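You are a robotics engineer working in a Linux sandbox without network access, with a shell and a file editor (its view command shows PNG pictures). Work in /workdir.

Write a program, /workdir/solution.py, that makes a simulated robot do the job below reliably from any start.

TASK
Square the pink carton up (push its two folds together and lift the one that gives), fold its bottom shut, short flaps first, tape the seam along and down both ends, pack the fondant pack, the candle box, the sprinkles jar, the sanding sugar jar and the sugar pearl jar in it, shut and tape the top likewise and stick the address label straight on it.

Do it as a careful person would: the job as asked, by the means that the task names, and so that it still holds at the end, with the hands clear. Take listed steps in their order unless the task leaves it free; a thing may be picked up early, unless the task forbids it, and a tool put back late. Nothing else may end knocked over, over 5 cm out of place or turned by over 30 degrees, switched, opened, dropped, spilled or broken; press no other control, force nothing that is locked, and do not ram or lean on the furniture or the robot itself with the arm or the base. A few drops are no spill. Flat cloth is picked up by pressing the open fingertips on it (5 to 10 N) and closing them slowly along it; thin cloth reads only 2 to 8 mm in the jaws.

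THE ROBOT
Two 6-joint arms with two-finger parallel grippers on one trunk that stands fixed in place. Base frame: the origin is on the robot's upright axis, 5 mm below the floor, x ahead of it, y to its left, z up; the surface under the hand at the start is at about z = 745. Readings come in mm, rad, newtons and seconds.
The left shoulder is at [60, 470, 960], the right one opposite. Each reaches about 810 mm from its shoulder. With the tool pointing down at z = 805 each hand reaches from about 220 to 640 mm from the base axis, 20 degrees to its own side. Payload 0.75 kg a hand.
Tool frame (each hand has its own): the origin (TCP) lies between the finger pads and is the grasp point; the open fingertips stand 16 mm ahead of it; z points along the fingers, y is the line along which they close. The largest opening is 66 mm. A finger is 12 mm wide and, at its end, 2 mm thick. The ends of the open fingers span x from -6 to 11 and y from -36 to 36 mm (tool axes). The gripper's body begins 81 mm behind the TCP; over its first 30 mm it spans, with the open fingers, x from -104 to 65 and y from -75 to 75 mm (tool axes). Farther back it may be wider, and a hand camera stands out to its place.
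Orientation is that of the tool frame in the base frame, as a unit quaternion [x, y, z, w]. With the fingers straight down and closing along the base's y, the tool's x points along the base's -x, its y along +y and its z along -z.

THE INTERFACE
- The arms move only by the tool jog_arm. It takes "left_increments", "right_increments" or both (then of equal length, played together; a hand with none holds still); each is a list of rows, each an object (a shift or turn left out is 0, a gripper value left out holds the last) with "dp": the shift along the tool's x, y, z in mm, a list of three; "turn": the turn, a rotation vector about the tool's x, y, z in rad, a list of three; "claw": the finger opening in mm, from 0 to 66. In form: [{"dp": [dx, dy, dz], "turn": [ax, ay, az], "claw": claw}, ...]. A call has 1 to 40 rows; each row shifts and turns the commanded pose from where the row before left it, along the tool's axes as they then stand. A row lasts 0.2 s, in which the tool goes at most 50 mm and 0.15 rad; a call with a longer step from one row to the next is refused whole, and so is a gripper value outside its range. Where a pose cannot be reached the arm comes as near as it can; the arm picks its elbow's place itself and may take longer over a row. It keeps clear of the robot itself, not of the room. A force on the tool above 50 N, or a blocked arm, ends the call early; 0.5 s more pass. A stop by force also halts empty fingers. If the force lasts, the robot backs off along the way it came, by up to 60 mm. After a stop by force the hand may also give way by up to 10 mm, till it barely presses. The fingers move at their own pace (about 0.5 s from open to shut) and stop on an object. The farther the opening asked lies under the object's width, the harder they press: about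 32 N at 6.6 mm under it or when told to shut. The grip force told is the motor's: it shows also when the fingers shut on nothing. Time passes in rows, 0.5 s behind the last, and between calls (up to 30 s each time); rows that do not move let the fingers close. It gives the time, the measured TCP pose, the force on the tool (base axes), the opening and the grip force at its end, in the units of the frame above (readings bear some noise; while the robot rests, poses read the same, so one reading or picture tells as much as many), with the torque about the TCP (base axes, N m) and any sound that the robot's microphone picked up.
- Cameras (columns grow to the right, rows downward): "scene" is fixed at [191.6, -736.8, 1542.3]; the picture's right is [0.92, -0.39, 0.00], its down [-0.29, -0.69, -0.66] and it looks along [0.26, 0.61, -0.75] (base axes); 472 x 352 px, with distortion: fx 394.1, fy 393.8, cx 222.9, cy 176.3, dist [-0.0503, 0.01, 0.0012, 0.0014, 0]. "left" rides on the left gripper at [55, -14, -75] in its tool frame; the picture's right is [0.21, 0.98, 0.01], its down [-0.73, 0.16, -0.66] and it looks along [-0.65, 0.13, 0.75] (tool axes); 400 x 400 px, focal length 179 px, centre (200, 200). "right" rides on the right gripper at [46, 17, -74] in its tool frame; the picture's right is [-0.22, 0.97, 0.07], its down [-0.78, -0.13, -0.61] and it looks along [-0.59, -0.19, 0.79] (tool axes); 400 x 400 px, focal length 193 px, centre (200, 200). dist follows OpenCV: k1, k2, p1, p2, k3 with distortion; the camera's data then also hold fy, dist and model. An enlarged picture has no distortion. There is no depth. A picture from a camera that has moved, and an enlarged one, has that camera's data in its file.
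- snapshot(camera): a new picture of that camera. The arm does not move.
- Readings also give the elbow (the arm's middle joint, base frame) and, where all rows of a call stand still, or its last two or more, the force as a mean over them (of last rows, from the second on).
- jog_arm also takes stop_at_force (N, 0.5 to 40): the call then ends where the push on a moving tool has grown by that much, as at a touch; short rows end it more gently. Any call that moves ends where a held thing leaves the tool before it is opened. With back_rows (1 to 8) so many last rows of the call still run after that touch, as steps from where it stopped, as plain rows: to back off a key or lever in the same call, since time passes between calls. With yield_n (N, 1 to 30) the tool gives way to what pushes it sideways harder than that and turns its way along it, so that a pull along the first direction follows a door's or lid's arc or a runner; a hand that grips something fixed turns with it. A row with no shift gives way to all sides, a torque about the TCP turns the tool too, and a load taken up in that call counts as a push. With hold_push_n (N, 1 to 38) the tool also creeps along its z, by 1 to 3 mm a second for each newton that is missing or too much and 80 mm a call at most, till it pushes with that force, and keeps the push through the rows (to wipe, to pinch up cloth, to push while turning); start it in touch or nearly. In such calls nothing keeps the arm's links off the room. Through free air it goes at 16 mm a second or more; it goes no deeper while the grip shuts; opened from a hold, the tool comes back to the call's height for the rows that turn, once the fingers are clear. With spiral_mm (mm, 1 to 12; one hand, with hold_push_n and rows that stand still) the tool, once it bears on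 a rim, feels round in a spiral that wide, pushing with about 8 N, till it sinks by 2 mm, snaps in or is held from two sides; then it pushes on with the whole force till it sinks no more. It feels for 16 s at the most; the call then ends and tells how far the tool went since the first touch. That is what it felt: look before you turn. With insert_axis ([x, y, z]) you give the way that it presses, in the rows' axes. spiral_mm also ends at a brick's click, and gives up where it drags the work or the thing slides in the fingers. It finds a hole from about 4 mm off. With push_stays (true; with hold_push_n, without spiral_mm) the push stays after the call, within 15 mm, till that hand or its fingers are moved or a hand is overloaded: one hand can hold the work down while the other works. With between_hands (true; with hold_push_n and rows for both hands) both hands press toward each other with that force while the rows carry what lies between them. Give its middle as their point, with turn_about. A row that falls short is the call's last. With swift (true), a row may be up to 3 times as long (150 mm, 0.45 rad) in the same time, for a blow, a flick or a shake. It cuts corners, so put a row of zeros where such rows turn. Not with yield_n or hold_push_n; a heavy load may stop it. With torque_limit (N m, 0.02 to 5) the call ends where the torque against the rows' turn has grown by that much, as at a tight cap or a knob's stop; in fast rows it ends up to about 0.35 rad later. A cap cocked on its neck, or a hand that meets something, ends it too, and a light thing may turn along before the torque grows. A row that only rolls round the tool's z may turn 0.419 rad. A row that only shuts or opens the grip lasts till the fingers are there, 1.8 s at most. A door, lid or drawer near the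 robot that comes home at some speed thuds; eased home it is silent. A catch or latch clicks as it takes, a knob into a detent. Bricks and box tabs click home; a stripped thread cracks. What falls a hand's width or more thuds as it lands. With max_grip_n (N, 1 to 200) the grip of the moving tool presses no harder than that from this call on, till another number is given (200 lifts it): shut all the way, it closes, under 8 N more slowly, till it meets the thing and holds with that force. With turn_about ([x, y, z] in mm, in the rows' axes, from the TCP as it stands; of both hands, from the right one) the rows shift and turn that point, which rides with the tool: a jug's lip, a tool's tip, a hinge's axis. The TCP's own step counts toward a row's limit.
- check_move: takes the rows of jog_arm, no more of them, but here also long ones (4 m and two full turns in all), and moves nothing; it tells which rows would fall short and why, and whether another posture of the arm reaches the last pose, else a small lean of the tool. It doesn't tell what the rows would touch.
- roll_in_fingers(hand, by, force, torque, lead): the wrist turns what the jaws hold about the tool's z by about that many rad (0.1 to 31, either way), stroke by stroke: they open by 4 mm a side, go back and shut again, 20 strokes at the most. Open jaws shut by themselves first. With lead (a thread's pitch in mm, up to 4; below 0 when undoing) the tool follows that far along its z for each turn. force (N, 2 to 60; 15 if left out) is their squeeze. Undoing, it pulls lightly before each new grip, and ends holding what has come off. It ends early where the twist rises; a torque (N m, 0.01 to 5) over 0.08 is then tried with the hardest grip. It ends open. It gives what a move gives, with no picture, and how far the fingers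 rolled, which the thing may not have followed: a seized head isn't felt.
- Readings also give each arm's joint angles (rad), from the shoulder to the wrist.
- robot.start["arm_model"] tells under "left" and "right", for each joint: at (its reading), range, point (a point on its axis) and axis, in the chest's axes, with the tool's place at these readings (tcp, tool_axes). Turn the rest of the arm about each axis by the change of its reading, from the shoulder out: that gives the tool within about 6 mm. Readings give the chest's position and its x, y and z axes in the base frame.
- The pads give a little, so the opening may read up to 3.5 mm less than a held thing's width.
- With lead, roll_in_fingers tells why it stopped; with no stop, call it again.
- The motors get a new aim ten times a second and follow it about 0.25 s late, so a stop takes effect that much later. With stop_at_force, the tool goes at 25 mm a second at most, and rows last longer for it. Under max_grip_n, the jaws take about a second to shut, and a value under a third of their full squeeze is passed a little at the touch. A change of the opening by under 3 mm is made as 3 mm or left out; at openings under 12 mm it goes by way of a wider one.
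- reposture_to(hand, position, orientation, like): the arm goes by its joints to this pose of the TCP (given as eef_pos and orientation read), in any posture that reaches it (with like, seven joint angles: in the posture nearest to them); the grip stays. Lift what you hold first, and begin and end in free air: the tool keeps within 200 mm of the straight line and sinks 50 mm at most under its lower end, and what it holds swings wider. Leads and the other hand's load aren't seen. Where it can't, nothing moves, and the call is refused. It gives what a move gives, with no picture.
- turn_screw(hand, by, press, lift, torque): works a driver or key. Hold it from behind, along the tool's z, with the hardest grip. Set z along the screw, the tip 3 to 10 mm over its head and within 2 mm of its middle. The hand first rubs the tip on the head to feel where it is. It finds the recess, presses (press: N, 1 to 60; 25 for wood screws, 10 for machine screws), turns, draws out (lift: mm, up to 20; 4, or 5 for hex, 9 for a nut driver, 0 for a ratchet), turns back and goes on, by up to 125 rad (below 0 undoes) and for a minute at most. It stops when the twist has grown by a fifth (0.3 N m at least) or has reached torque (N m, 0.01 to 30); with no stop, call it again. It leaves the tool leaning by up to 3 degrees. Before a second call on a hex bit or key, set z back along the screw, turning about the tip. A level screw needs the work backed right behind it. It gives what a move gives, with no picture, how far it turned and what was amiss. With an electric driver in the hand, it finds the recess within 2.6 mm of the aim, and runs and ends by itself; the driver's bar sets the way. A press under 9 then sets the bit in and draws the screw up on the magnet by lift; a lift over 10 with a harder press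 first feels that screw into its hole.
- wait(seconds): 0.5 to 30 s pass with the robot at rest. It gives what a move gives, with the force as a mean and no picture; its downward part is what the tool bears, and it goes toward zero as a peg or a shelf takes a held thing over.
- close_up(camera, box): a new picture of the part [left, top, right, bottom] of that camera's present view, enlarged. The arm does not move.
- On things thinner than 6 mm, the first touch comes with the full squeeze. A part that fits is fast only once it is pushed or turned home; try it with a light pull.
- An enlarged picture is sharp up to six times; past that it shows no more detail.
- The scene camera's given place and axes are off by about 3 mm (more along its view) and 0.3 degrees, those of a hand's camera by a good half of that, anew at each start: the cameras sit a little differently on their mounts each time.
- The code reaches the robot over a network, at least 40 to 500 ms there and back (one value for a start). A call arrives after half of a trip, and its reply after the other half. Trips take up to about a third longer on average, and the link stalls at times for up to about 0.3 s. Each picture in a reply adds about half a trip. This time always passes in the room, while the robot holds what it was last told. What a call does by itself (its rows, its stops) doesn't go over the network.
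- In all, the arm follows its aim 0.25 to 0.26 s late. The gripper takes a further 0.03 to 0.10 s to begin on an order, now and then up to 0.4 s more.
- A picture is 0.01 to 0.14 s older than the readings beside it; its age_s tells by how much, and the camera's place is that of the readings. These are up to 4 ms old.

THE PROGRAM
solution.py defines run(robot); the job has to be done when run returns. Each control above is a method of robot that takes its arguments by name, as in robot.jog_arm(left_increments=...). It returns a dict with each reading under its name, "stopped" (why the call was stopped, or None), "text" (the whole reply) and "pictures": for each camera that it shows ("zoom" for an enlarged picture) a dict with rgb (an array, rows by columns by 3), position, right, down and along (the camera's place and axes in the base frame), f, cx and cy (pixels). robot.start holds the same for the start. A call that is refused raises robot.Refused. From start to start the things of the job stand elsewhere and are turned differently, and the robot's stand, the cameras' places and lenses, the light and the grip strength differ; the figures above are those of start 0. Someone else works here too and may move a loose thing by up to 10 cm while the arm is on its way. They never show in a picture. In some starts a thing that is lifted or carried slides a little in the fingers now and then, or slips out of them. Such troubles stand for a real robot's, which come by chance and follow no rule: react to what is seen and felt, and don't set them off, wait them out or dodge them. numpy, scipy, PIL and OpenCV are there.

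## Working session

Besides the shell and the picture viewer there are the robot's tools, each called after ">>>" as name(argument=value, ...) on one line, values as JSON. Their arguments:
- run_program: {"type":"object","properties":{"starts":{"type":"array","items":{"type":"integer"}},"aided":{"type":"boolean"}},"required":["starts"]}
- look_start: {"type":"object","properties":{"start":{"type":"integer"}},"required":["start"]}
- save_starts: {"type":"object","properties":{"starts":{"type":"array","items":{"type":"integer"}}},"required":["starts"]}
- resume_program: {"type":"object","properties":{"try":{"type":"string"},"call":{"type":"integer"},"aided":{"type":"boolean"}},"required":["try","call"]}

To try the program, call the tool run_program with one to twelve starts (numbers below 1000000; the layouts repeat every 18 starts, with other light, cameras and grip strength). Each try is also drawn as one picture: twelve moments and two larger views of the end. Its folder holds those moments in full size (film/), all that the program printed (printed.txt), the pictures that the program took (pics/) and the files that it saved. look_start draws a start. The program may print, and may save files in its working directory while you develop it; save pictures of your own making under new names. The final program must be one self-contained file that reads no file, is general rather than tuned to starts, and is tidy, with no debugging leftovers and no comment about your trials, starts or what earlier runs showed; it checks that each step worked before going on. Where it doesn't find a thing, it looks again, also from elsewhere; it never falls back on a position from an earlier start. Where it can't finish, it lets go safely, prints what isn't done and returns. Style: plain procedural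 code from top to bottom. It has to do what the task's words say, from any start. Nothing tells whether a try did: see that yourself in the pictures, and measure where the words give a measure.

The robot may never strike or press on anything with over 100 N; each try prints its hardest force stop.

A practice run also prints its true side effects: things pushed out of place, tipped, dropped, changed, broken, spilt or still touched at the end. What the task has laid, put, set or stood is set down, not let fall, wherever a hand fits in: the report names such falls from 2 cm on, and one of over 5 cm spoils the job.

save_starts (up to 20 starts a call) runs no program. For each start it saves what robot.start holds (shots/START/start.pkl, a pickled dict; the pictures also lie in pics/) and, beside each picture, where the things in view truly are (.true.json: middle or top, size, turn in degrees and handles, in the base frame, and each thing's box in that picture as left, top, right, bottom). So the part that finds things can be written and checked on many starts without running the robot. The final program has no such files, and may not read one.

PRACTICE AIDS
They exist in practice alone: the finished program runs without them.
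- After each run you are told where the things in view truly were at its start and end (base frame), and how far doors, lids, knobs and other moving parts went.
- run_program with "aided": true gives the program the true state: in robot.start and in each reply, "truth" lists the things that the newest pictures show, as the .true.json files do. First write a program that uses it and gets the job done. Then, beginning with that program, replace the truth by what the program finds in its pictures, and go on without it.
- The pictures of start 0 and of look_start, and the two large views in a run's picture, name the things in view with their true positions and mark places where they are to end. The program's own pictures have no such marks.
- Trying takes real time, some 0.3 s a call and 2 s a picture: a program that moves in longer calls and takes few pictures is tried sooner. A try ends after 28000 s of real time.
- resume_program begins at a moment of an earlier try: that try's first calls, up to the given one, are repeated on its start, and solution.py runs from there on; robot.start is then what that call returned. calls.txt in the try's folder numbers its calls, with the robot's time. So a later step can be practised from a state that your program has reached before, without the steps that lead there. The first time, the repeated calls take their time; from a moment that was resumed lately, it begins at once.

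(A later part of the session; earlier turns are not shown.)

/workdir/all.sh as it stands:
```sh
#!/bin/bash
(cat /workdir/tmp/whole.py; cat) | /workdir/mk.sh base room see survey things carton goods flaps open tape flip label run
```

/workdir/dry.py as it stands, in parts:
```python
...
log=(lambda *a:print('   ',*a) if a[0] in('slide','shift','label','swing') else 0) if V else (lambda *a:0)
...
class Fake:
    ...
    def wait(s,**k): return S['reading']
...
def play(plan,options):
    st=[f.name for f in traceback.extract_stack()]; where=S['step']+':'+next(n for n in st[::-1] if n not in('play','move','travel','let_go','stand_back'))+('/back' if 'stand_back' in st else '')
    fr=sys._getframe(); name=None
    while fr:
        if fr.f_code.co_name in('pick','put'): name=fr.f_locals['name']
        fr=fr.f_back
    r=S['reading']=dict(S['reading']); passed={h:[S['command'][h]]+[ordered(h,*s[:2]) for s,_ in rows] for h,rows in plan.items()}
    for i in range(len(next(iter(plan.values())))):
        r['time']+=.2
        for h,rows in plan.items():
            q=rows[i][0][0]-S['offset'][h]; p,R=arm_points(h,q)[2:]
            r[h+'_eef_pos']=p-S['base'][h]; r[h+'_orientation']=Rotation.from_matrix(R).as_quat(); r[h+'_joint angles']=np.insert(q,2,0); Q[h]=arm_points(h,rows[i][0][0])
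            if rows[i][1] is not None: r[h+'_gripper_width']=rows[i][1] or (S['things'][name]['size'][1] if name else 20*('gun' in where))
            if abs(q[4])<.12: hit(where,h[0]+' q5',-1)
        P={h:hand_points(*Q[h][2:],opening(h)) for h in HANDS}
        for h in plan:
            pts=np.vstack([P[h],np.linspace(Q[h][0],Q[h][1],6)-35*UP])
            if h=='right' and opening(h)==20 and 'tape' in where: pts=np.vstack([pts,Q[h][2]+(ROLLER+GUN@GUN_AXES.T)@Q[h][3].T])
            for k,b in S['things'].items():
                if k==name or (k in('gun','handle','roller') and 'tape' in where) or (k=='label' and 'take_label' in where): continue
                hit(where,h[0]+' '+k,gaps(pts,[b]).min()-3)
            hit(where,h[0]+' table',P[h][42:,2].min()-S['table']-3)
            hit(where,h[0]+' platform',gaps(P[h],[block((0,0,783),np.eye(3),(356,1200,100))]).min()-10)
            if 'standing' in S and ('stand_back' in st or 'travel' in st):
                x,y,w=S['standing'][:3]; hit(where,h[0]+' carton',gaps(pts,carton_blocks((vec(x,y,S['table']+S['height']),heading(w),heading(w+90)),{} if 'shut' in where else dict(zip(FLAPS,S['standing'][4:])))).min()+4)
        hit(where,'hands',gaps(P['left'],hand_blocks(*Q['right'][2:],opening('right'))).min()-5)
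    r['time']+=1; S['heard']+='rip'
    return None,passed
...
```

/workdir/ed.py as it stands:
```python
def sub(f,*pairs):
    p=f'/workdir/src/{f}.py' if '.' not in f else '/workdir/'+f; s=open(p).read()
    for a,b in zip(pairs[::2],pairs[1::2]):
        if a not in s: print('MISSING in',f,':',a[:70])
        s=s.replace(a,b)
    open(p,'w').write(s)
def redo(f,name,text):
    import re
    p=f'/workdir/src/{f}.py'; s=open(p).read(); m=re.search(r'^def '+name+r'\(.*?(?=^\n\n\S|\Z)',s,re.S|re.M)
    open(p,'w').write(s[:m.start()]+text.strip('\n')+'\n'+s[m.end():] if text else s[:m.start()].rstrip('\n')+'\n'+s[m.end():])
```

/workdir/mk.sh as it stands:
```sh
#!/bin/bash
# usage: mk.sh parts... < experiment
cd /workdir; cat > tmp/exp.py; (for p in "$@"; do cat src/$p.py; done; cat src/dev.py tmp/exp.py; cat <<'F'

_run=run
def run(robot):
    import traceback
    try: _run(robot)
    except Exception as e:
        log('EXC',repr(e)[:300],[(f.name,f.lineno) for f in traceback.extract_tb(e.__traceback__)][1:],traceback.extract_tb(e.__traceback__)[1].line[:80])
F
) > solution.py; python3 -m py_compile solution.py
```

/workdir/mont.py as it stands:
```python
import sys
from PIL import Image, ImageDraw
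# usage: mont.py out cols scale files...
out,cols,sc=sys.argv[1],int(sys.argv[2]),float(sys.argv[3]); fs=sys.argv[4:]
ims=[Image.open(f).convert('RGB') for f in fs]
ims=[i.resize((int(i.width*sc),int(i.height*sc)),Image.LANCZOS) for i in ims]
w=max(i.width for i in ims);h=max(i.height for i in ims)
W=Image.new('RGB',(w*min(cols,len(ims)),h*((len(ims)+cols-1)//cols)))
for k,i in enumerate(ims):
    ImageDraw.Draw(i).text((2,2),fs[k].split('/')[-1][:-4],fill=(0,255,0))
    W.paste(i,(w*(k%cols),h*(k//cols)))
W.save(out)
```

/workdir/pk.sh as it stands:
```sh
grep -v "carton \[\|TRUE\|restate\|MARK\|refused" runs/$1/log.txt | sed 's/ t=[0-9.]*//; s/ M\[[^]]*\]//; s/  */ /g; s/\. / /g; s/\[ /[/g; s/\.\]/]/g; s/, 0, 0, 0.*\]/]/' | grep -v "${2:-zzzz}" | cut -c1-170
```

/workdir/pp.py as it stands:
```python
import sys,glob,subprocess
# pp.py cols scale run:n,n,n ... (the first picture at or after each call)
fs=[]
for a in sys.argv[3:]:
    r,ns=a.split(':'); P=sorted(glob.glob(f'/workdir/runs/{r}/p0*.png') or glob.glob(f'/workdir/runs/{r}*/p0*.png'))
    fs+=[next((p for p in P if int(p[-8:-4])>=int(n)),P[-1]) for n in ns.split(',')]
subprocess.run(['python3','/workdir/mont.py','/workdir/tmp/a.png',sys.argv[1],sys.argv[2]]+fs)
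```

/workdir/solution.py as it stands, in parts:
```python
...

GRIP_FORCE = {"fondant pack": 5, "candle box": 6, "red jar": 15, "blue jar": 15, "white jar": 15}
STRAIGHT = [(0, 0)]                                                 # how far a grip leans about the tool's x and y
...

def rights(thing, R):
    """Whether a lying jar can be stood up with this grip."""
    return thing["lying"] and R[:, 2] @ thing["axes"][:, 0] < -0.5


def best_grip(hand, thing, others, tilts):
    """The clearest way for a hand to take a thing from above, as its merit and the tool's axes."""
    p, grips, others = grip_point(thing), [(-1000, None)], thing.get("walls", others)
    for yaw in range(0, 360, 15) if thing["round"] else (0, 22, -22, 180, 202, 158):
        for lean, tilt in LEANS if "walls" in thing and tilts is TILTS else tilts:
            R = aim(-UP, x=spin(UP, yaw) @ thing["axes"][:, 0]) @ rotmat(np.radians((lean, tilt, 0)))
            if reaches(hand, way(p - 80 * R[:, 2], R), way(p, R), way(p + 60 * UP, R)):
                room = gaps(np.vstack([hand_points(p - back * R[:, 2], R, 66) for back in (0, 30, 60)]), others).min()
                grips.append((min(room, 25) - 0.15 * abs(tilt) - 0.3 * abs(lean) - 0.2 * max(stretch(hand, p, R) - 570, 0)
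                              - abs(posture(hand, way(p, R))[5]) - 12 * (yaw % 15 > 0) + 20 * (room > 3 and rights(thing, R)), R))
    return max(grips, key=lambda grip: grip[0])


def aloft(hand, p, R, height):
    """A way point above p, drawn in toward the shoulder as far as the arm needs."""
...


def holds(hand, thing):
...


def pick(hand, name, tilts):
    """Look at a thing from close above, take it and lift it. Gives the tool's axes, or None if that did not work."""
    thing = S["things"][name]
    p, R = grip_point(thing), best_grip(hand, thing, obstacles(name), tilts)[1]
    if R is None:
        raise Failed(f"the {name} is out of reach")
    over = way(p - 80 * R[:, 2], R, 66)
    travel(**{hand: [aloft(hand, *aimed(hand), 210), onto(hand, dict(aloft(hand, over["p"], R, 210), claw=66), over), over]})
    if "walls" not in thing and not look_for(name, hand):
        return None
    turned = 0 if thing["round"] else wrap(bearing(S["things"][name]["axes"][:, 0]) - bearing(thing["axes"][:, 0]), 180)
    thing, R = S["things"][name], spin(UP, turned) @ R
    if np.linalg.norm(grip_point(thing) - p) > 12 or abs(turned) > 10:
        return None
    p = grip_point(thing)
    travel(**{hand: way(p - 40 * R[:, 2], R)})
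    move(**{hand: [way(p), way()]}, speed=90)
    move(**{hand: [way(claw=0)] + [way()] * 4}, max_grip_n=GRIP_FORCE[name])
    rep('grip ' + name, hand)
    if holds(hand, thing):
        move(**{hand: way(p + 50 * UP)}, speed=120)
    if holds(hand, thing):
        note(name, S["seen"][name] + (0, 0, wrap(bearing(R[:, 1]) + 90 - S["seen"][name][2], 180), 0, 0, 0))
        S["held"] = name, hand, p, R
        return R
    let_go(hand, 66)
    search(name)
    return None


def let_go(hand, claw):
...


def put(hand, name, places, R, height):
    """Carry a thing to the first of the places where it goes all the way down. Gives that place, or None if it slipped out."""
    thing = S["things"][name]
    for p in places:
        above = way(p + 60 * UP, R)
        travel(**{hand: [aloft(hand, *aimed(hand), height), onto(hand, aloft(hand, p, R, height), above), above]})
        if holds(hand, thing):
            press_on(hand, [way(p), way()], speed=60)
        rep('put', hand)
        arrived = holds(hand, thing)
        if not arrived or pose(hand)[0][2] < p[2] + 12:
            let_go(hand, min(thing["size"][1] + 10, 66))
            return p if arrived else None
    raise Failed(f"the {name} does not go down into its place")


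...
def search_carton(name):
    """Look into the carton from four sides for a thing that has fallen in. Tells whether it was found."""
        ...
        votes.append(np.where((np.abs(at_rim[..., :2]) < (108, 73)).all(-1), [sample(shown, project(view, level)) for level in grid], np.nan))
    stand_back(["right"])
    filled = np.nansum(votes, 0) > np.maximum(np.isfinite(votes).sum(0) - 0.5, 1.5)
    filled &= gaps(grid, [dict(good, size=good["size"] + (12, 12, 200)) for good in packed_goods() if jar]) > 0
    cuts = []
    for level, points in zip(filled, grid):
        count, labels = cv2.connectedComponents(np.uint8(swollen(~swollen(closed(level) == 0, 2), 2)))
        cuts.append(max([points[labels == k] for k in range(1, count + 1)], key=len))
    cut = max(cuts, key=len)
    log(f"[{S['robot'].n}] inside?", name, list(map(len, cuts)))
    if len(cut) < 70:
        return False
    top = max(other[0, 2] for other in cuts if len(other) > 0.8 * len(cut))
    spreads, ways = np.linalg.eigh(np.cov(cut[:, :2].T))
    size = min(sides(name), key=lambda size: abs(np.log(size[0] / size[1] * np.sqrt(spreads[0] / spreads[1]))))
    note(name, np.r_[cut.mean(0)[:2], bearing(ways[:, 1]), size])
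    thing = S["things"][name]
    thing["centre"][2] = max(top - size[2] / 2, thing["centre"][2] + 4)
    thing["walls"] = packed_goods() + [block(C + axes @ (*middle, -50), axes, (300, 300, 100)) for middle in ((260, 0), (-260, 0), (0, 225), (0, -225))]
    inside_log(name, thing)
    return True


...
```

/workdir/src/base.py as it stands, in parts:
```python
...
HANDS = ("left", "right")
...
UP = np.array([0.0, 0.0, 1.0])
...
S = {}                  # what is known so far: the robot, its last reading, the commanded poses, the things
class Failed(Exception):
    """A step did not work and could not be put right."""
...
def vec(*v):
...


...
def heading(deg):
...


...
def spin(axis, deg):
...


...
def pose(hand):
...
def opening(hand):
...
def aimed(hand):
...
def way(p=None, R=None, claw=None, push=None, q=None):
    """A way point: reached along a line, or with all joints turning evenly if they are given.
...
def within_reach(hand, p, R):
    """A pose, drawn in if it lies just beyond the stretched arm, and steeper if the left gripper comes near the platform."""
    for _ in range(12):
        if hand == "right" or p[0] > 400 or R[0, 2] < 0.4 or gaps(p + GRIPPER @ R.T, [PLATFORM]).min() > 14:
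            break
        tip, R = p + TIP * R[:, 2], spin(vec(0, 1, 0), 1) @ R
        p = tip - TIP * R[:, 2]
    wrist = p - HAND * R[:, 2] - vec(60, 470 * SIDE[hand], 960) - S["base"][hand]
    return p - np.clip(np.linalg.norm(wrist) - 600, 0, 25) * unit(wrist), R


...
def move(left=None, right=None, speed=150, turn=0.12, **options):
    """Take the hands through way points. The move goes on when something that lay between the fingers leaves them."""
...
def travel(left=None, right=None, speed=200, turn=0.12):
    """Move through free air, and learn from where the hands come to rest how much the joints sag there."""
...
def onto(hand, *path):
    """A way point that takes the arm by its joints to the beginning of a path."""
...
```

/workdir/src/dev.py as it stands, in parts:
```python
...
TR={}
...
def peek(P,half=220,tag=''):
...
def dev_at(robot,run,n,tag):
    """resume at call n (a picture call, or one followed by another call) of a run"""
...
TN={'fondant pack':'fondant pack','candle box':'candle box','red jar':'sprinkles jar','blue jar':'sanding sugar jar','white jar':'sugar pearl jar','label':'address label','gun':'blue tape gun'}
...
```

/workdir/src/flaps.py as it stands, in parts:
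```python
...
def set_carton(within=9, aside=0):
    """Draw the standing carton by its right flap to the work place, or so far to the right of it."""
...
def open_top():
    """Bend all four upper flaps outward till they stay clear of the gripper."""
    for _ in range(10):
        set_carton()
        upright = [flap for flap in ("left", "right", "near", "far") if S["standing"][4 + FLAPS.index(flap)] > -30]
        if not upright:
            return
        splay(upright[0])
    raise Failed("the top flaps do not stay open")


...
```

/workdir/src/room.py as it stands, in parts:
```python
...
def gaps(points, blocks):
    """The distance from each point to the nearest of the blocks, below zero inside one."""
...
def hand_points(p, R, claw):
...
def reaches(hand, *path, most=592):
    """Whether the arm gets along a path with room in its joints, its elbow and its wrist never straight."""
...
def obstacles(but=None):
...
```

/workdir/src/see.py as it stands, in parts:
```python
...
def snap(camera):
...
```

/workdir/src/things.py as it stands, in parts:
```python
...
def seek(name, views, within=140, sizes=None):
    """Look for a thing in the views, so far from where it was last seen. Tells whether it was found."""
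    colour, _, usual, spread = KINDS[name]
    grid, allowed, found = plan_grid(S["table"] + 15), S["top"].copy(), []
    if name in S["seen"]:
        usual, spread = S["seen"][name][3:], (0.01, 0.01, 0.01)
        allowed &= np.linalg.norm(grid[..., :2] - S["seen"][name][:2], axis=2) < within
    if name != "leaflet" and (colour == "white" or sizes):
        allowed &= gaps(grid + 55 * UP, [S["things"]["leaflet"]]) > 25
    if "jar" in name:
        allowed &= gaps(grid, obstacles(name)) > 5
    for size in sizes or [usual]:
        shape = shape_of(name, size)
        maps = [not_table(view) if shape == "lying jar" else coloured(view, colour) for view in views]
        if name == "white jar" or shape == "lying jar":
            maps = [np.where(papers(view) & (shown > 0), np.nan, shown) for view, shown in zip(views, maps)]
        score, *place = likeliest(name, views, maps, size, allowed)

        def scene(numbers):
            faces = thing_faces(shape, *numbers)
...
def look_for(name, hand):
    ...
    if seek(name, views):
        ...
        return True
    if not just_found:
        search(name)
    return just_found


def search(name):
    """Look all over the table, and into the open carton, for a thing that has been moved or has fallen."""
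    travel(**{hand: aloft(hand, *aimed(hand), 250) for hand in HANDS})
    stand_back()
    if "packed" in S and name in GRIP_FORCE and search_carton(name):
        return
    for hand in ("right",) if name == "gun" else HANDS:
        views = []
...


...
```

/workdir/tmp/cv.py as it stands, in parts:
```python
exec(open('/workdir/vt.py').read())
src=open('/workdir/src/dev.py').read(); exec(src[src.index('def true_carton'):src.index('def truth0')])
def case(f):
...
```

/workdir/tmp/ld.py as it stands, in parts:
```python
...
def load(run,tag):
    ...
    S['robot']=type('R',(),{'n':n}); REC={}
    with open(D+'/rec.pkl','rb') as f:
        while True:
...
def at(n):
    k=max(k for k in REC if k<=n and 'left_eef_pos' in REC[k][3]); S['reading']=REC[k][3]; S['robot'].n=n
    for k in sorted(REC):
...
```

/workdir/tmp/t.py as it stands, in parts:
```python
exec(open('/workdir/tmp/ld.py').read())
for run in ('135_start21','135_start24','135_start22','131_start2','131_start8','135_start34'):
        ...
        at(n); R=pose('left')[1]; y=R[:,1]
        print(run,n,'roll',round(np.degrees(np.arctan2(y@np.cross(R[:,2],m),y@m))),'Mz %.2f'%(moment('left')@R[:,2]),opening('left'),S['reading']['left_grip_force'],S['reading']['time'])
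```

```bash
cd /workdir && sh pk.sh 138_start34 "seen fon\|seen can" | tail -n +91 | head -60
```

```text
[1704] seen red jar [347 46 62] err [2.3 -2.6 0 ] sc 0.55 [0.1 0.1] lying jar 0.62 0.00
lid [117.1 nan] [16.9 nan]
[1714] seen red jar [345 47 60] err [1.2 -1.9 0 ] sc 0.54 [0.2 0.2] lying jar 0.67 0.00
lid [114.5 nan] [15.7 nan]
[1717] grip red jar | l p[352 59 772] e[0 0 -1] F[-1 0 2] w47.2
shift red jar left 38 [311.6 253.6 774.3]
[1720] put | l p[313 253 773] e[2 0 0] F[1 -2 2] w47.2
[1731] seen red jar [324 242 -38] err [-1.7 -4.5 0 ] sc 0.64 [0.2 0.2] lying jar 0.77 0.01
lid [11.8 nan] [106 nan]
[1734] grip red jar | l p[315 249 772] e[3 -1 0] F[-1 2 3] w47.2
shift red jar left 35 [322.2 248.4 794.5]
[1738] put | l p[327 248 794] e[5 0 0] F[-3 0 4] w47.2
[1749] seen red jar [328 247 -90] err [1.2 -0.8 0 ] sc 0.81 [0.1 0.1] jar 0.91 0.00
[1752] grip red jar | l p[326 248 806] e[-1 1 -2] F[-1 0 3] w46.8
shift red jar left 86 [359.3 14.8 809.2]
[1755] put | l p[358 14 808] e[-1 0 -1] F[0 0 2] w46.4
[1765] seen red jar [360 16 -90] err [2.6 0.3 0 ] sc 0.75 [0.1 0.1] jar 0.89 0.00
[1768] grip red jar | r p[358 14 802] e[-2 -2 -6] F[-4 -6 1] w46.8
[1771] put | r p[469 -278 814] e[0 1 -1] F[1 1 2] w46.8
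[1786] seen blue jar [341 153 -90] err [0.4 -1.4 0 ] sc 0.74 [0.1 0.1] jar 0.90 0.00
[1789] grip blue jar | l p[340 153 806] e[0 1 -2] F[0 -1 3] w46.4
shift blue jar left 85 [359.3 14.8 809.4]
[1792] put | l p[360 15 807] e[1 1 -2] F[1 0 1] w46.4
[1803] seen blue jar [362 15 -90] err [1.6 -0.7 0 ] sc 0.66 [0.1 0.1] jar 0.82 0.00
[1806] grip blue jar | r p[360 13 804] e[-1 -1 -4] F[-1 0 1] w46.4
SABOTAGE blue jar 0.64
 fell to [75.5 19.8 -72.7] 90
[1825] inside? blue jar [430, 410, 415, 403, 388, 383, 363, 354, 332, 322, 309, 305, 276, 240, 226, 188, 181, 165, 144, 113, 91, 62, 58]
 inside blue jar true [74.1 17.9 -72.7] tilt 90 yaw -103.0 err [6.2 3.7 7.5] yaw -12 [48 48 68]
[1835] grip blue jar | r p[503 -225 814] e[1 2 2] F[0 -1 7] w0.0
[1858] inside? blue jar [454, 433, 426, 420, 412, 409, 393, 366, 346, 328, 319, 310, 272, 253, 259, 241, 211, 196, 164, 156, 126, 111, 25]
 inside blue jar true [69.6 18.9 -72.7] tilt 90 yaw -99.0 err [9.6 1.3 7.5] yaw -9 [48 48 68]
[1869] grip blue jar | r p[504 -223 816] e[7 2 4] F[0 0 2] w0.0
[1885] inside? blue jar [502, 485, 461, 454, 431, 413, 394, 366, 347, 327, 315, 305, 269, 253, 222, 201, 181, 156, 158, 134, 105, 54, 0]
 inside blue jar true [69.7 27.3 -72.7] tilt 90 yaw -96.0 err [9.3 4.9 7.5] yaw 32 [48 48 68]
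[1896] grip blue jar | r p[506 -210 816] e[7 0 5] F[0 0 4] w0.0
[1912] inside? blue jar [497, 474, 479, 461, 451, 423, 400, 372, 344, 293, 262, 247, 235, 221, 220, 208, 194, 168, 145, 122, 93, 60, 0]
 inside blue jar true [61 39.3 -72.7] tilt 90 yaw -88.0 err [10.4 1.1 -3 ] yaw -175 [69 48 47]
[1923] grip blue jar | r p[497 -186 786] e[11 7 10] F[7 2 7] w46.4
shift blue jar right 26 [309.1 92.9 774.2]
[1926] put | r p[308 95 780] e[0 2 6] F[-1 0 8] w46.8
[1945] seen blue jar [308 90 18] err [0.5 -0.7 0 ] sc 0.81 [0.1 0.1] lying jar 0.91 0.00
lid [25.4 nan] [43.7 nan]
[1955] seen blue jar [308 90 19] err [0.4 -1 0 ] sc 0.79 [0.1 0.2] lying jar 0.90 0.00
lid [24.8 nan] [44.2 nan]
[1958] grip blue jar | l p[294 86 770] e[0 1 -2] F[-2 0 2] w45.6
shift blue jar left 39 [312.6 205.7 774.2]
[1961] put | l p[315 206 773] e[2 0 -1] F[2 0 2] w45.6
[1973] seen blue jar [325 193 -45] err [-0.1 -2.5 0 ] sc 0.80 [0.2 0.2] lying jar 0.92 0.00
lid [24.2 nan] [43 nan]
[1976] grip blue jar | l p[315 198 774] e[0 -4 1] F[-2 1 4] w47.6
shift blue jar left 36 [320.2 192.1 794.6]
[1979] put | l p[322 188 795] e[2 -4 1] F[-3 7 4] w47.6
[1990] seen blue jar [329 189 -90] err [0.3 -0.8 0 ] sc 0.78 [0.1 0.1] jar 0.88 0.00
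[1993] grip blue jar | l p[328 189 806] e[0 1 -2] F[-1 3 2] w46.4
shift blue jar left 78 [320.7 25.2 809.4]
[1996] put | l p[319 23 807] e[-2 -1 -2] F[0 -2 2] w46.4
RETRY pack Failed('the blue jar could not be packed')
END pack Failed('the blue jar could not be packed') [('pack', 1296), ('pack_one', 1290)]
```

```bash
cd /workdir && cat > tmp/e.py <<'E'
from ed import *
sub('things','''    if "packed" in S and name in GRIP_FORCE and search_carton(name):
        return
''','',
'"""Look all over the table, and into the open carton, for','"""Look all over the table for',
'''    if "jar" in name:
        allowed &= gaps(grid, obstacles(name)) > 5
''','''    allowed &= gaps(grid, obstacles(name) if "jar" in name else S["carton blocks"]) > 5
''')
sub('goods','"fondant pack": 5,','"fondant pack": 9,',
'''    cut = max(cuts, key=len)
    log(''','''    cut = [cut for cut in cuts if len(cut) >= 0.8 * max(map(len, cuts))][-1]
    log(''',
'''    top = max(other[0, 2] for other in cuts if len(other) > 0.8 * len(cut))
''','','max(top - size[2] / 2,','max(cut[0, 2] - size[2] / 2,',
'''            search(name)
    raise Failed(f"the {name} could not be packed")''','''            if np.linalg.norm((aimed("right")[0] - C)[:2]) > 130 or not search_carton(name):
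                search(name)
    raise Failed(f"the {name} could not be packed")''',
'''        travel(**{hand: [aloft(hand, *aimed(hand), height), onto(hand, aloft(hand, p, R, height), above), above]})
        if holds(hand, thing):
''','''        travel(**{hand: aloft(hand, *aimed(hand), height)})
        if holds(hand, thing):
            travel(**{hand: [onto(hand, aloft(hand, p, R, height), above), above]})
        if holds(hand, thing):
''',
'hand_points(p - back * R[:, 2], R, 66)','hand_points(p - back * R[:, 2], R, claw_for(thing))',
'travel(**{hand: way(p - 40 * R[:, 2], R)})','travel(**{hand: way(p - 40 * R[:, 2], R, claw_for(thing))})',
'''def rights(''','''def claw_for(thing):
    return min(thing["size"][1] + (18 if "walls" in thing else 30), 66)


def rights(''',
'''    for _ in range(10):
        box = C, a, m = set_carton(18, 60)''','''    for _ in range(12):
        box = C, a, m = set_carton(18, 60)''')
open('/workdir/src/dev.py','a').write('''
def topple(seed,names,hands=HANDS):
    """let each of these things fall once soon after it was lifted"""
    global put
    real=put; rng=np.random.default_rng(seed); todo=list(names)
    def put(hand,name,places,R,height):
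        if name in todo and hand in hands:
            todo.remove(name); p,Q=aimed(hand)
            ws=[w for w in [aloft(hand,p,spin(heading(rng.uniform(0,360)),42)@Q,100) for _ in range(30)] if reaches(hand,way(p,Q),w)]
            travel(**{hand:ws[0]}); move(**{hand:[way(claw=66),way()]}); log('SABOTAGE',name); move(**{hand:aloft(hand,p,Q,170)}); let_go(hand,66)
            t=TR[TN[name]]; log('   fell to',t['centre'],t['tilt'])
            return None
        return real(hand,name,places,R,height)
''')
E
PYTHONPATH=. python3 tmp/e.py; echo "def run(robot): dev_from(robot,'135_start','splay'); topple(S['robot'].n,['white jar','candle box','white jar']); tried('pack','pack')" | ./all.sh; L=pack python3 -W ignore dry.py 3
```

```text
HIT btape:hold_seam l carton | 3 0
```

>>> resume_program(try="135_start35", call=311, aided=true)

```text
start 35: the program ran to its end; ended at 1199 s after 483 calls; force stops 0; side effects: none; picture: runs/139_start35/film.png
truly, at the start (base frame, mm): pink carton middle [375.0, -167.0, 735.0], turned -69.0 degrees; fondant pack middle [277.0, 55.0, 749.0], turned -88.0 degrees; pink carton inside top [333.0, -182.0, 812.0], turned -69.0 degrees; candle box middle [285.0, 232.0, 746.0], turned 36.0 degrees; sprinkles jar middle [388.0, 296.0, 767.0], turned -170.0 degrees; sanding sugar jar middle [401.0, 43.0, 767.0], turned 103.0 degrees; sugar pearl jar middle [505.0, 5.0, 767.0], turned -114.0 degrees; address label middle [545.0, 165.0, 808.0], turned -98.0 degrees; pink carton left bottom flap middle [283.0, -164.0, 742.0], turned to 0.0 degrees (shut 90.0, open 0.0); pink carton left wall middle [363.0, -134.0, 742.0], turned to 2.0 degrees (shut 90.0, open 0.0); pink carton front bottom flap middle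 [292.0, -198.0, 735.0], turned to 0.0 degrees (shut 90.0, open 0.0); label feeder middle [570.0, 161.0, 771.0], turned -98.0 degrees; pink carton left top flap middle [442.0, -104.0, 742.0], turned to 0.0 degrees (shut 90.0, open 0.0); pink carton front top flap middle [458.0, -135.0, 735.0], turned to 0.0 degrees (shut 90.0, open 0.0); pink carton back bottom flap middle [345.0, -338.0, 744.0], turned to 0.0 degrees (shut 90.0, open 0.0); pink carton back wall middle [428.0, -307.0, 744.0], turned to 178.0 degrees (shut 90.0, open 0.0)
truly, at the end (base frame, mm): pink carton middle [407.0, -303.0, 786.0], turned 164.0 degrees; fondant pack middle [425.0, -234.0, 753.0], turned -104.0 degrees; pink carton inside top [428.0, -229.0, 741.0], turned 164.0 degrees; candle box middle [425.0, -235.0, 789.0], turned 75.0 degrees; sprinkles jar middle [479.0, -274.0, 774.0], turned 118.0 degrees; sanding sugar jar middle [495.0, -211.0, 774.0], turned -75.0 degrees; sugar pearl jar middle [365.0, -210.0, 774.0], turned -24.0 degrees; address label middle [545.0, 165.0, 808.0], turned -98.0 degrees; pink carton front top flap middle [399.0, -331.0, 861.0], turned to -50.2 degrees (shut 90.0, open 0.0); pink carton right top flap middle [291.0, -191.0, 858.0], turned to -48.5 degrees (shut 90.0, open 0.0); pink carton right wall middle [318.0, -198.0, 786.0], turned to 88.3 degrees (shut 90.0, open 0.0); pink carton back top flap middle [453.0, -125.0, 859.0], turned to -53.1 degrees (shut 90.0, open 0.0); label feeder middle [570.0, 161.0, 771.0], turned -98.0 degrees; pink carton right bottom flap middle [355.0, -207.0, 739.0], turned to 89.8 degrees (shut 90.0, open 0.0); pink carton left top flap middle [560.0, -265.0, 860.0], turned to -44.5 degrees (shut 90.0, open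 0.0); pink carton back wall middle [445.0, -154.0, 786.0], turned to 91.7 degrees (shut 90.0, open 0.0)
truly, parts that move: pink carton left bottom flap turns from 90 (shut) to 0 (open) degrees: 0 at the start, -0.3 to 105.2 on the way, 89.8 at the end; pink carton left wall turns from 90 (shut) to 0 (open) degrees: 2 at the start, 2 to 135 on the way, 88.3 at the end; pink carton front bottom flap turns from 90 (shut) to 0 (open) degrees: 0 at the start, -4.9 to 90.3 on the way, 90.1 at the end; pink carton left top flap turns from 90 (shut) to 0 (open) degrees: 0 at the start, -91.1 to 0 on the way, -44.5 at the end; pink carton front top flap turns from 90 (shut) to 0 (open) degrees: 0 at the start, -101 to 1.5 on the way, -50.2 at the end; pink carton back bottom flap turns from 90 (shut) to 0 (open) degrees: 0 at the start, -1.2 to 90.3 on the way, 90.2 at the end; pink carton back wall turns from 90 (shut) to 0 (open) degrees: 178 at the start, 45 to 178 on the way, 91.7 at the end; pink carton back top flap turns from 90 (shut) to 0 (open) degrees: 0 at the start, -106 to 7.6 on the way, -53.1 at the end
```

```bash
cd /workdir && sh pk.sh 139_start35 "seen fon\|seen red\|grip red\|put |" | head -90
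```

```text
[330] grip fondant pack | r p[272 55 759] e[1 -2 -4] F[-6 -13 3] w45.2
 [331] stopped in row 3 (right hand): the held thing left the tool; the commanded pose is now the measured one
[359] grip fondant pack | r p[272 54 759] e[0 -2 -4] F[0 -3 2] w45.2
[378] seen blue jar [427 257 -90] err [-20.5 3.1 0 ] sc 0.49 [0.2 0.2] jar 0.35 0.09
[391] seen blue jar [436 229 -90] err [-11.8 -25.1 0 ] sc 0.41 [0.2 0.2] jar 0.42 0.05
[391] seen blue jar [448 254 71] err [0.6 0.5 0 ] sc 0.79 [0.2 0.1] lying jar 0.88 0.10
lid [20.1 21.5 nan 20.4 29.4] [nan 37.4 nan 42.7 45.5]
[396] seen candle box [279 234 36] err [-1 -1.2 -0.3] sc 0.80 [0.1 0.1] box 0.97 0.00
[397] seen candle box [279 234 35] err [-1.3 -1 -0.9] sc 0.75 [0.1 0.1] box 0.99 0.00
[400] grip candle box | l p[276 235 756] e[-3 1 -3] F[1 0 2] w40.6
shift candle box left 87 [301.4 30.4 760.3]
SABOTAGE candle box
 fell to [250.0, 252.0, 754.0] 90
[417] seen candle box [247 252 22] err [1.7 -2.9 -4.4] sc 0.68 [0.2 0.4] box 0.57 0.01
[417] seen candle box [246 255 25] err [0.8 0.5 -0.6] sc 0.60 [0.2 0.3] box 0.71 0.00
[427] seen candle box [245 255 25] err [-0.4 -0.3 -0.6] sc 0.75 [0.1 0.1] box 0.97 0.00
[428] seen candle box [245 254 26] err [-0.3 -0.4 -0.2] sc 0.74 [0.1 0.1] box 0.98 0.00
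[431] grip candle box | l p[243 255 770] e[-1 1 -2] F[0 -1 2] w25.2
shift candle box left 87 [301.4 30.4 773.9]
[445] seen candle box [299 33 75] err [-1.1 0.9 1 ] sc 0.74 [0.1 0.2] box 0.82 0.00
[446] seen candle box [299 32 75] err [-1.3 -0.2 0.9] sc 0.72 [0.1 0.1] box 0.98 0.00
[449] grip candle box | r p[297 29 768] e[-1 -2 -4] F[-2 -3 2] w25.0
shift red jar left 87 [301.4 30.4 796.6]
[518] seen blue jar [446 254 71] err [-0.8 0.4 0 ] sc 0.84 [0.1 0.1] lying jar 0.97 0.00
lid [27 29] [37.3 48.5]
[521] grip blue jar | l p[441 240 757] e[0 0 -2] F[-1 0 3] w52.9
shift blue jar left 36 [324.2 199 781.6]
[536] seen blue jar [324 197 -90] err [0.2 -0.3 0 ] sc 0.76 [0.1 0.1] jar 0.94 0.02
[539] grip blue jar | l p[324 198 792] e[0 2 -1] F[-3 3 4] w42.7
shift blue jar left 87 [301.4 30.4 794.9]
 [545] heard: thud
[553] seen blue jar [320 138 -90] err [-12.3 -218.9 0 ] sc 0.00 [8 8] jar 0.00 0.00
[567] seen blue jar [334 342 -90] err [1.7 -14.6 0 ] sc 0.45 [0.2 0.3] jar 0.70 0.27
[567] seen blue jar [332 356 61] err [0.1 -0.7 0 ] sc 0.59 [0.1 0.2] lying jar 0.98 0.31
lid [44.7 47.5 44.3 45.3 nan] [27.8 30.2 29.7 29 24.4]
[576] seen blue jar [332 356 61] err [-0.6 -0.8 0 ] sc 0.72 [0.1 0.1] lying jar 1.00 0.10
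lid [47.6 nan] [23.7 18.5]
[579] grip blue jar | l p[338 367 758] e[0 -1 -2] F[0 0 2] w42.3
shift blue jar left 36 [324.2 199 781.6]
[594] seen blue jar [328 194 -90] err [0.6 -0.7 0 ] sc 0.76 [0.1 0.1] jar 0.94 0.05
[597] grip blue jar | l p[328 195 792] e[1 1 -2] F[2 -1 4] w42.7
shift blue jar left 87 [301.4 30.4 794.9]
[611] seen blue jar [307 31 -90] err [-1.8 -0.2 0 ] sc 0.71 [0.1 0.1] jar 0.78 0.00
[614] grip blue jar | r p[307 30 791] e[1 0 -3] F[-1 -2 3] w42.3
[633] seen white jar [411 174 -90] err [-0.4 -1 0 ] sc 0.76 [0.1 0.1] jar 0.93 0.02
[636] grip white jar | l p[409 174 793] e[-2 0 -1] F[-3 3 4] w42.7
shift white jar left 87 [316.8 10.7 795.8]
SABOTAGE white jar
 fell to [413.0, 179.0, 755.0] 90
[654] seen white jar [398 181 -90] err [-10.2 -0.7 0 ] sc 0.57 [0.2 0.2] jar 0.79 0.19
[654] seen white jar [408 182 -67] err [-0.3 -0.1 0 ] sc 0.86 [0.1 0.1] lying jar 0.85 0.00
[664] seen white jar [403 193 -90] err [-5.8 11.1 0 ] sc 0.64 [0.3 0.2] jar 0.76 0.25
[674] seen white jar [400 194 -90] err [-8.5 11.6 0 ] sc 0.65 [0.2 0.1] jar 0.82 0.20
[677] grip white jar | l p[400 195 791] e[0 2 -4] F[2 -1 2] w0.2
[692] seen white jar [399 181 -90] err [-9 -0.4 0 ] sc 0.57 [0.2 0.2] jar 0.77 0.20
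[692] seen white jar [408 182 -67] err [-0.2 0.1 0 ] sc 0.86 [0.1 0.1] lying jar 0.84 0.00
lid [nan -2.3 -1.8 -2.8 nan] [nan -2.5 -2.3 -4.1 -9.1]
[702] seen white jar [408 181 -67] err [-0.7 -0.6 0 ] sc 0.75 [0.1 0.1] lying jar 0.79 0.00
lid [-1.8 nan] [-3.6 nan]
[705] grip white jar | l p[417 167 761] e[4 -1 2] F[-3 3 3] w42.7
shift white jar left 39 [312.6 205.7 761.2]
SABOTAGE white jar
 fell to [225.0, 83.0, 755.0] 90
[723] seen white jar [804 426 -90] err [584 340.1 0 ] sc 0.46 [0.9 0.8] jar 0.82 0.54
[723] seen white jar [222 87 -61] err [1.5 0.9 0 ] sc 0.62 [0.2 0.2] lying jar 0.73 0.03
lid [nan nan -0.3 nan nan] [nan nan nan nan nan]
[733] seen white jar [214 67 16] err [-6.7 -19 0 ] sc 0.41 [0.2 0.4] lying jar 0.61 0.25
[736] grip white jar | l p[227 73 759] e[-1 -1 -1] F[8 -13 0] w52.9
shift white jar left 39 [322.2 199.6 782.1]
[752] seen white jar [332 203 -90] err [-0.4 -0.4 0 ] sc 0.74 [0.1 0.1] jar 0.85 0.03
[762] seen white jar [332 204 -90] err [-0.2 -0.3 0 ] sc 0.74 [0.1 0.1] jar 0.87 0.03
[765] grip white jar | l p[330 204 793] e[-1 1 -2] F[0 0 4] w42.2
shift white jar left 87 [316.8 10.7 795.8]
[779] seen white jar [318 11 -90] err [-1.3 -1.6 0 ] sc 0.67 [0.1 0.1] jar 0.71 0.00
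[782] grip white jar | r p[318 11 793] e[0 0 -1] F[-3 -7 3] w42.2
END ok
```

```bash
cd /workdir && cat > tmp/t1.py <<'E'
exec(open('/workdir/tmp/ld.py').read())
import re
N=0
for D in sorted(glob.glob('/workdir/runs/1[123]*')):
    if not os.path.exists(D+'/log.txt'): continue
    L=open(D+'/log.txt').read()
    if '] put' not in L: continue
    REC={}
    with open(D+'/rec.pkl','rb') as f:
        while True:
            try: r=pickle.load(f)
            except EOFError: break
            REC[r[0]]=r
    name=None
    for l in L.split('\n'):
        m=re.search(r'grip (\w+ \w+) ',l)
        if m: name=m[1]
        m=re.search(r'\[(\d+)\] put.*\| (\w) .* w([\d.]+)',l)
        if m and float(m[3])>20 and name in TN:
            n=int(m[1]); h={'l':'left','r':'right'}[m[2]]
            T=[[t for t in REC[k][3].get('truth') or [] if t['name']==TN[name]] for k in (n,n+1) if k in REC]
            if len(T)==2 and T[0] and T[1]:
                N+=1; d=np.subtract(T[1][0]['centre'],T[0][0]['centre'])
                if np.linalg.norm(d)>9: print(D[14:],n,name,h,d,[(REC[k][3][h+'_gripper_width'],REC[k][3][h+'_grip_force']) for k in (n,n+1)],np.subtract(REC[n+1][3][h+'_eef_pos'],REC[n][3][h+'_eef_pos']),T[1][0]['tilt'])
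print(N)
E
python3 -W ignore tmp/t1.py; cat > tmp/r.py <<'E'
def run(robot):
    dev_at(robot,'135_start35',48,'survey'); snap('left'); peek(pose('left')[0],70); robot.wait(seconds=5); peek(pose('left')[0],70)
E
./all.sh < tmp/r.py
```

```text
116_start1 307 fondant pack left [  0.  -1. -21.] [(46.0, 6.7), (56.2, 0.0)] [ -0.6   2.6 173. ] 0
116_start1 425 red jar right [ 1.  0. -9.] [(44.5, 13.9), (55.4, 0.0)] [  1.1   3.6 145. ] 0
116_start3 338 fondant pack right [  0.   1. -13.] [(47.6, 6.5), (57.6, 0.1)] [ -3.4   0.  172.9] 0
116_start5 338 fondant pack right [  0.   1. -11.] [(45.4, 6.4), (55.4, 0.1)] [  0.7  -0.3 174.3] 0
116_start5 382 candle box right [ -1.  -1. -10.] [(38.7, 7.1), (48.7, 0.2)] [  0.2   1.  152.8] 0
127_start7 377 fondant pack right [ -1.   0. -10.] [(44.8, 6.2), (56.0, 0.0)] [  3.1   4.2 173.7] 0
131_start2 630 fondant pack right [  0.   0. -10.] [(44.0, 7.0), (53.9, 0.0)] [  1.4   3.4 174.7] 0
131_start3 380 fondant pack right [  0.   1. -10.] [(47.6, 6.2), (57.6, 0.0)] [  2.8   1.9 173.9] 0
131_start5 396 fondant pack right [  0.   0. -11.] [(45.4, 6.7), (55.4, 0.0)] [  1.4  -1.1 174.2] 0
135_start35 47 blue jar left [  4.   2. 149.] [(42.3, 15.7), (54.2, 0.2)] [ -3.3  -1.4 151. ] 2
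135_start5 371 fondant pack right [  0.   1. -10.] [(45.4, 6.2), (54.5, 0.1)] [  1.9   1.2 173.7] 0
135_start5 406 candle box right [  0.   1. -12.] [(38.7, 7.5), (48.7, 0.1)] [  1.3   0.7 153.2] 0
135_start5 471 blue jar right [ -2.   2. -10.] [(43.5, 12.9), (55.5, 0.1)] [  1.3   1.1 137.1] 0
139_start35 543 blue jar left [ -5.   0. 149.] [(42.7, 14.8), (54.6, 0.1)] [ -0.4  -0.4 149.3] 1
139_start35 741 white jar left [-1. 10. -5.] [(52.7, 14.8), (55.8, 0.1)] [ -2.8  38.2 171. ] 180
393
```

>>> resume_program(try="135_start35", call=48, aided=true)

```text
start 35: the program ran to its end; ended at 89 s after 5 calls; force stops 0; side effects: order sugar is still touched; picture: runs/140_start35/film.png
truly, at the start (base frame, mm): pink carton middle [375.0, -167.0, 735.0], turned -69.0 degrees; fondant pack middle [277.0, 55.0, 749.0], turned -88.0 degrees; pink carton inside top [333.0, -182.0, 812.0], turned -69.0 degrees; candle box middle [285.0, 232.0, 746.0], turned 36.0 degrees; sprinkles jar middle [388.0, 296.0, 767.0], turned -170.0 degrees; sanding sugar jar middle [401.0, 43.0, 767.0], turned 103.0 degrees; sugar pearl jar middle [505.0, 5.0, 767.0], turned -114.0 degrees; address label middle [545.0, 165.0, 808.0], turned -98.0 degrees; pink carton left bottom flap middle [283.0, -164.0, 742.0], turned to 0.0 degrees (shut 90.0, open 0.0); pink carton left wall middle [363.0, -134.0, 742.0], turned to 2.0 degrees (shut 90.0, open 0.0); pink carton front bottom flap middle [292.0, -198.0, 735.0], turned to 0.0 degrees (shut 90.0, open 0.0); label feeder middle [570.0, 161.0, 771.0], turned -98.0 degrees; pink carton left top flap middle [442.0, -104.0, 742.0], turned to 0.0 degrees (shut 90.0, open 0.0); pink carton front top flap middle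 [458.0, -135.0, 735.0], turned to 0.0 degrees (shut 90.0, open 0.0); pink carton back bottom flap middle [345.0, -338.0, 744.0], turned to 0.0 degrees (shut 90.0, open 0.0); pink carton back wall middle [428.0, -307.0, 744.0], turned to 178.0 degrees (shut 90.0, open 0.0)
truly, at the end (base frame, mm): pink carton middle [375.0, -167.0, 735.0], turned -69.0 degrees; fondant pack middle [277.0, 55.0, 749.0], turned -88.0 degrees; pink carton inside top [333.0, -182.0, 812.0], turned -69.0 degrees; candle box middle [285.0, 232.0, 746.0], turned 36.0 degrees; sprinkles jar middle [388.0, 296.0, 767.0], turned -170.0 degrees; sanding sugar jar middle [357.0, 196.0, 920.0], turned 89.0 degrees; sugar pearl jar middle [505.0, 5.0, 767.0], turned -114.0 degrees; address label middle [545.0, 165.0, 808.0], turned -98.0 degrees; label feeder middle [570.0, 161.0, 771.0], turned -98.0 degrees; pink carton back bottom flap middle [345.0, -338.0, 744.0], turned to 0.0 degrees (shut 90.0, open 0.0); pink carton back wall middle [428.0, -307.0, 744.0], turned to 178.0 degrees (shut 90.0, open 0.0); pink carton front bottom flap middle [292.0, -198.0, 735.0], turned to 0.0 degrees (shut 90.0, open 0.0); pink carton left bottom flap middle [283.0, -164.0, 742.0], turned to 0.0 degrees (shut 90.0, open 0.0); pink carton left top flap middle [442.0, -104.0, 742.0], turned to 0.0 degrees (shut 90.0, open 0.0); pink carton left wall middle [363.0, -134.0, 742.0], turned to 2.0 degrees (shut 90.0, open 0.0); pink carton back top flap middle [511.0, -276.0, 744.0], turned to 0.0 degrees (shut 90.0, open 0.0)
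truly, parts that move: pink carton left bottom flap turns from 90 (shut) to 0 (open) degrees: 0 at the start, 0 to 0 on the way, 0 at the end; pink carton left wall turns from 90 (shut) to 0 (open) degrees: 2 at the start, 2 to 2 on the way, 2 at the end; pink carton front bottom flap turns from 90 (shut) to 0 (open) degrees: 0 at the start, 0 to 0 on the way, 0 at the end; pink carton left top flap turns from 90 (shut) to 0 (open) degrees: 0 at the start, 0 to 0 on the way, 0 at the end; pink carton front top flap turns from 90 (shut) to 0 (open) degrees: 0 at the start, 0 to 0 on the way, 0 at the end; pink carton back bottom flap turns from 90 (shut) to 0 (open) degrees: 0 at the start, 0 to 0 on the way, 0 at the end; pink carton back wall turns from 90 (shut) to 0 (open) degrees: 178 at the start, 178 to 178 on the way, 178 at the end; pink carton back top flap turns from 90 (shut) to 0 (open) degrees: 0 at the start, 0 to 0 on the way, 0 at the end
```

```bash
cd /workdir && python3 pp.py 3 1 140_start35:49,50,51
```

```text
(no output)
```

View /workdir/tmp/a.png

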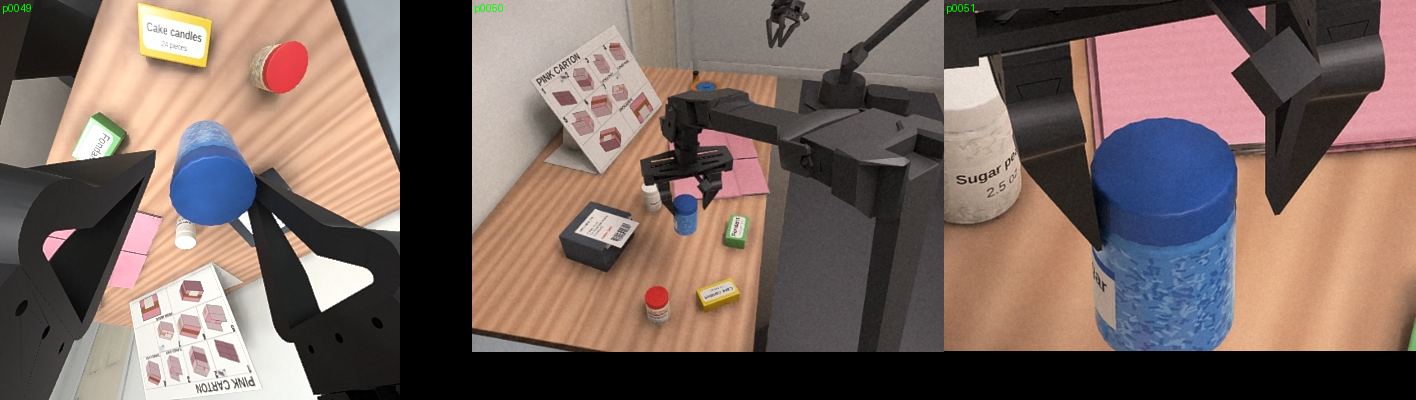

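```bash
cd /workdir && cat > tmp/r.py <<'E'
def run(robot):
    dev_at(robot,'135_start35',48,'survey'); p,R=aimed('left'); p=vec(p[0]+2,p[1]+2,795)
    def z(t): log(t,TR['sanding sugar jar']['centre'],TR['sanding sugar jar']['tilt'],pose('left')[0],opening('left'))
    move(left=[way(p),way()],speed=60); z('down')
    move(left=way(p+20*UP)); z('up')
    move(left=[way(p-7*UP),way()],speed=60); z('deeper')
    move(left=way(p+20*UP)); z('up')
    for k in range(16):
        move(left=[way(p),way(claw=0)]+[way()]*4+[way(p+25*UP)]+[way()]*8+[way(p),way()],max_grip_n=15,speed=60)
        move(left=[way(claw=54),way()]+[way(),way(p-6*UP),way()]*(k%2)+[way(p+20*UP)],speed=120,max_grip_n=200); z(f'regrip {k%2}')
        if TR['sanding sugar jar']['centre'][2]>778: move(left=[way(p-7*UP),way(),way(),way(p+20*UP)],speed=60); z('  freed?')
E
./all.sh < tmp/r.py
```

```text
(no output)
```

>>> resume_program(try="135_start35", call=48, aided=true)

```text
start 35: the program ran to its end; ended at 226 s after 36 calls; force stops 0; side effects: none; picture: runs/141_start35/film.png
truly, at the start (base frame, mm): pink carton middle [375.0, -167.0, 735.0], turned -69.0 degrees; fondant pack middle [277.0, 55.0, 749.0], turned -88.0 degrees; pink carton inside top [333.0, -182.0, 812.0], turned -69.0 degrees; candle box middle [285.0, 232.0, 746.0], turned 36.0 degrees; sprinkles jar middle [388.0, 296.0, 767.0], turned -170.0 degrees; sanding sugar jar middle [401.0, 43.0, 767.0], turned 103.0 degrees; sugar pearl jar middle [505.0, 5.0, 767.0], turned -114.0 degrees; address label middle [545.0, 165.0, 808.0], turned -98.0 degrees; pink carton left bottom flap middle [283.0, -164.0, 742.0], turned to 0.0 degrees (shut 90.0, open 0.0); pink carton left wall middle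 [363.0, -134.0, 742.0], turned to 2.0 degrees (shut 90.0, open 0.0); pink carton front bottom flap middle [292.0, -198.0, 735.0], turned to 0.0 degrees (shut 90.0, open 0.0); label feeder middle [570.0, 161.0, 771.0], turned -98.0 degrees; pink carton left top flap middle [442.0, -104.0, 742.0], turned to 0.0 degrees (shut 90.0, open 0.0); pink carton front top flap middle [458.0, -135.0, 735.0], turned to 0.0 degrees (shut 90.0, open 0.0); pink carton back bottom flap middle [345.0, -338.0, 744.0], turned to 0.0 degrees (shut 90.0, open 0.0); pink carton back wall middle [428.0, -307.0, 744.0], turned to 178.0 degrees (shut 90.0, open 0.0)
truly, at the end (base frame, mm): pink carton middle [375.0, -167.0, 735.0], turned -69.0 degrees; fondant pack middle [277.0, 55.0, 749.0], turned -88.0 degrees; pink carton inside top [333.0, -182.0, 812.0], turned -69.0 degrees; candle box middle [285.0, 232.0, 746.0], turned 36.0 degrees; sprinkles jar middle [388.0, 296.0, 767.0], turned -170.0 degrees; sanding sugar jar middle [371.0, 186.0, 755.0], turned 102.0 degrees; sugar pearl jar middle [505.0, 5.0, 767.0], turned -114.0 degrees; address label middle [545.0, 165.0, 808.0], turned -98.0 degrees; label feeder middle [570.0, 161.0, 771.0], turned -98.0 degrees; pink carton back bottom flap middle [345.0, -338.0, 744.0], turned to 0.0 degrees (shut 90.0, open 0.0); pink carton left top flap middle [442.0, -104.0, 742.0], turned to 0.0 degrees (shut 90.0, open 0.0); pink carton left wall middle [363.0, -134.0, 742.0], turned to 2.0 degrees (shut 90.0, open 0.0); pink carton back wall middle [428.0, -307.0, 744.0], turned to 178.0 degrees (shut 90.0, open 0.0); pink carton front bottom flap middle [292.0, -198.0, 735.0], turned to 0.0 degrees (shut 90.0, open 0.0); pink carton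 front top flap middle [458.0, -135.0, 735.0], turned to 0.0 degrees (shut 90.0, open 0.0); pink carton left bottom flap middle [283.0, -164.0, 742.0], turned to 0.0 degrees (shut 90.0, open 0.0)
truly, parts that move: pink carton left bottom flap turns from 90 (shut) to 0 (open) degrees: 0 at the start, 0 to 0 on the way, 0 at the end; pink carton left wall turns from 90 (shut) to 0 (open) degrees: 2 at the start, 2 to 2 on the way, 2 at the end; pink carton front bottom flap turns from 90 (shut) to 0 (open) degrees: 0 at the start, 0 to 0 on the way, 0 at the end; pink carton left top flap turns from 90 (shut) to 0 (open) degrees: 0 at the start, 0 to 0 on the way, 0 at the end; pink carton front top flap turns from 90 (shut) to 0 (open) degrees: 0 at the start, 0 to 0 on the way, 0 at the end; pink carton back bottom flap turns from 90 (shut) to 0 (open) degrees: 0 at the start, 0 to 0 on the way, 0 at the end; pink carton back wall turns from 90 (shut) to 0 (open) degrees: 178 at the start, 178 to 178 on the way, 178 at the end; pink carton back top flap turns from 90 (shut) to 0 (open) degrees: 0 at the start, 0 to 0 on the way, 0 at the end
```

```bash
cd /workdir && sh pk.sh 141_start35
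```

```text
down [359.0, 198.0, 768.0] 2 [349.5 197.4 794 ] 54.2
up [361.0, 196.0, 789.0] 2 [351.1 195.9 815.2] 54.2
deeper [359.0, 198.0, 767.0] 0 [349.4 197.9 787.6] 54.2
up [358.0, 198.0, 767.0] 0 [351.6 196.1 815.1] 54.2
regrip 0 [354.0, 196.0, 767.0] 0 [352.2 197.5 815.8] 53.6
regrip 1 [356.0, 194.0, 767.0] 0 [351.9 197.8 815.5] 53.7
regrip 0 [355.0, 194.0, 767.0] 0 [351.5 196.6 815.6] 53.7
regrip 1 [354.0, 194.0, 767.0] 0 [351.8 198 816.1] 53.7
regrip 0 [355.0, 195.0, 767.0] 0 [351 197.8 815.7] 53.7
regrip 1 [356.0, 193.0, 767.0] 0 [351.3 198.2 816.1] 53.7
regrip 0 [358.0, 192.0, 767.0] 0 [350.5 198.3 814.8] 54.4
regrip 1 [358.0, 189.0, 767.0] 0 [351.1 198.5 815.8] 53.9
regrip 0 [353.0, 186.0, 767.0] 0 [350.4 198.6 815.8] 54.4
regrip 1 [371.0, 186.0, 755.0] 90 [349.9 197.2 815.5] 53.7
regrip 0 [371.0, 186.0, 755.0] 90 [350.5 198 815.3] 54.2
regrip 1 [371.0, 186.0, 755.0] 90 [349.9 198.5 814.9] 53.6
regrip 0 [371.0, 186.0, 755.0] 90 [349.4 199.3 814.7] 54.1
regrip 1 [371.0, 186.0, 755.0] 90 [349.6 199.1 815.4] 53.6
regrip 0 [371.0, 186.0, 755.0] 90 [349.4 198.8 815.2] 53.7
regrip 1 [371.0, 186.0, 755.0] 90 [349.8 199.1 815.2] 53.6
```

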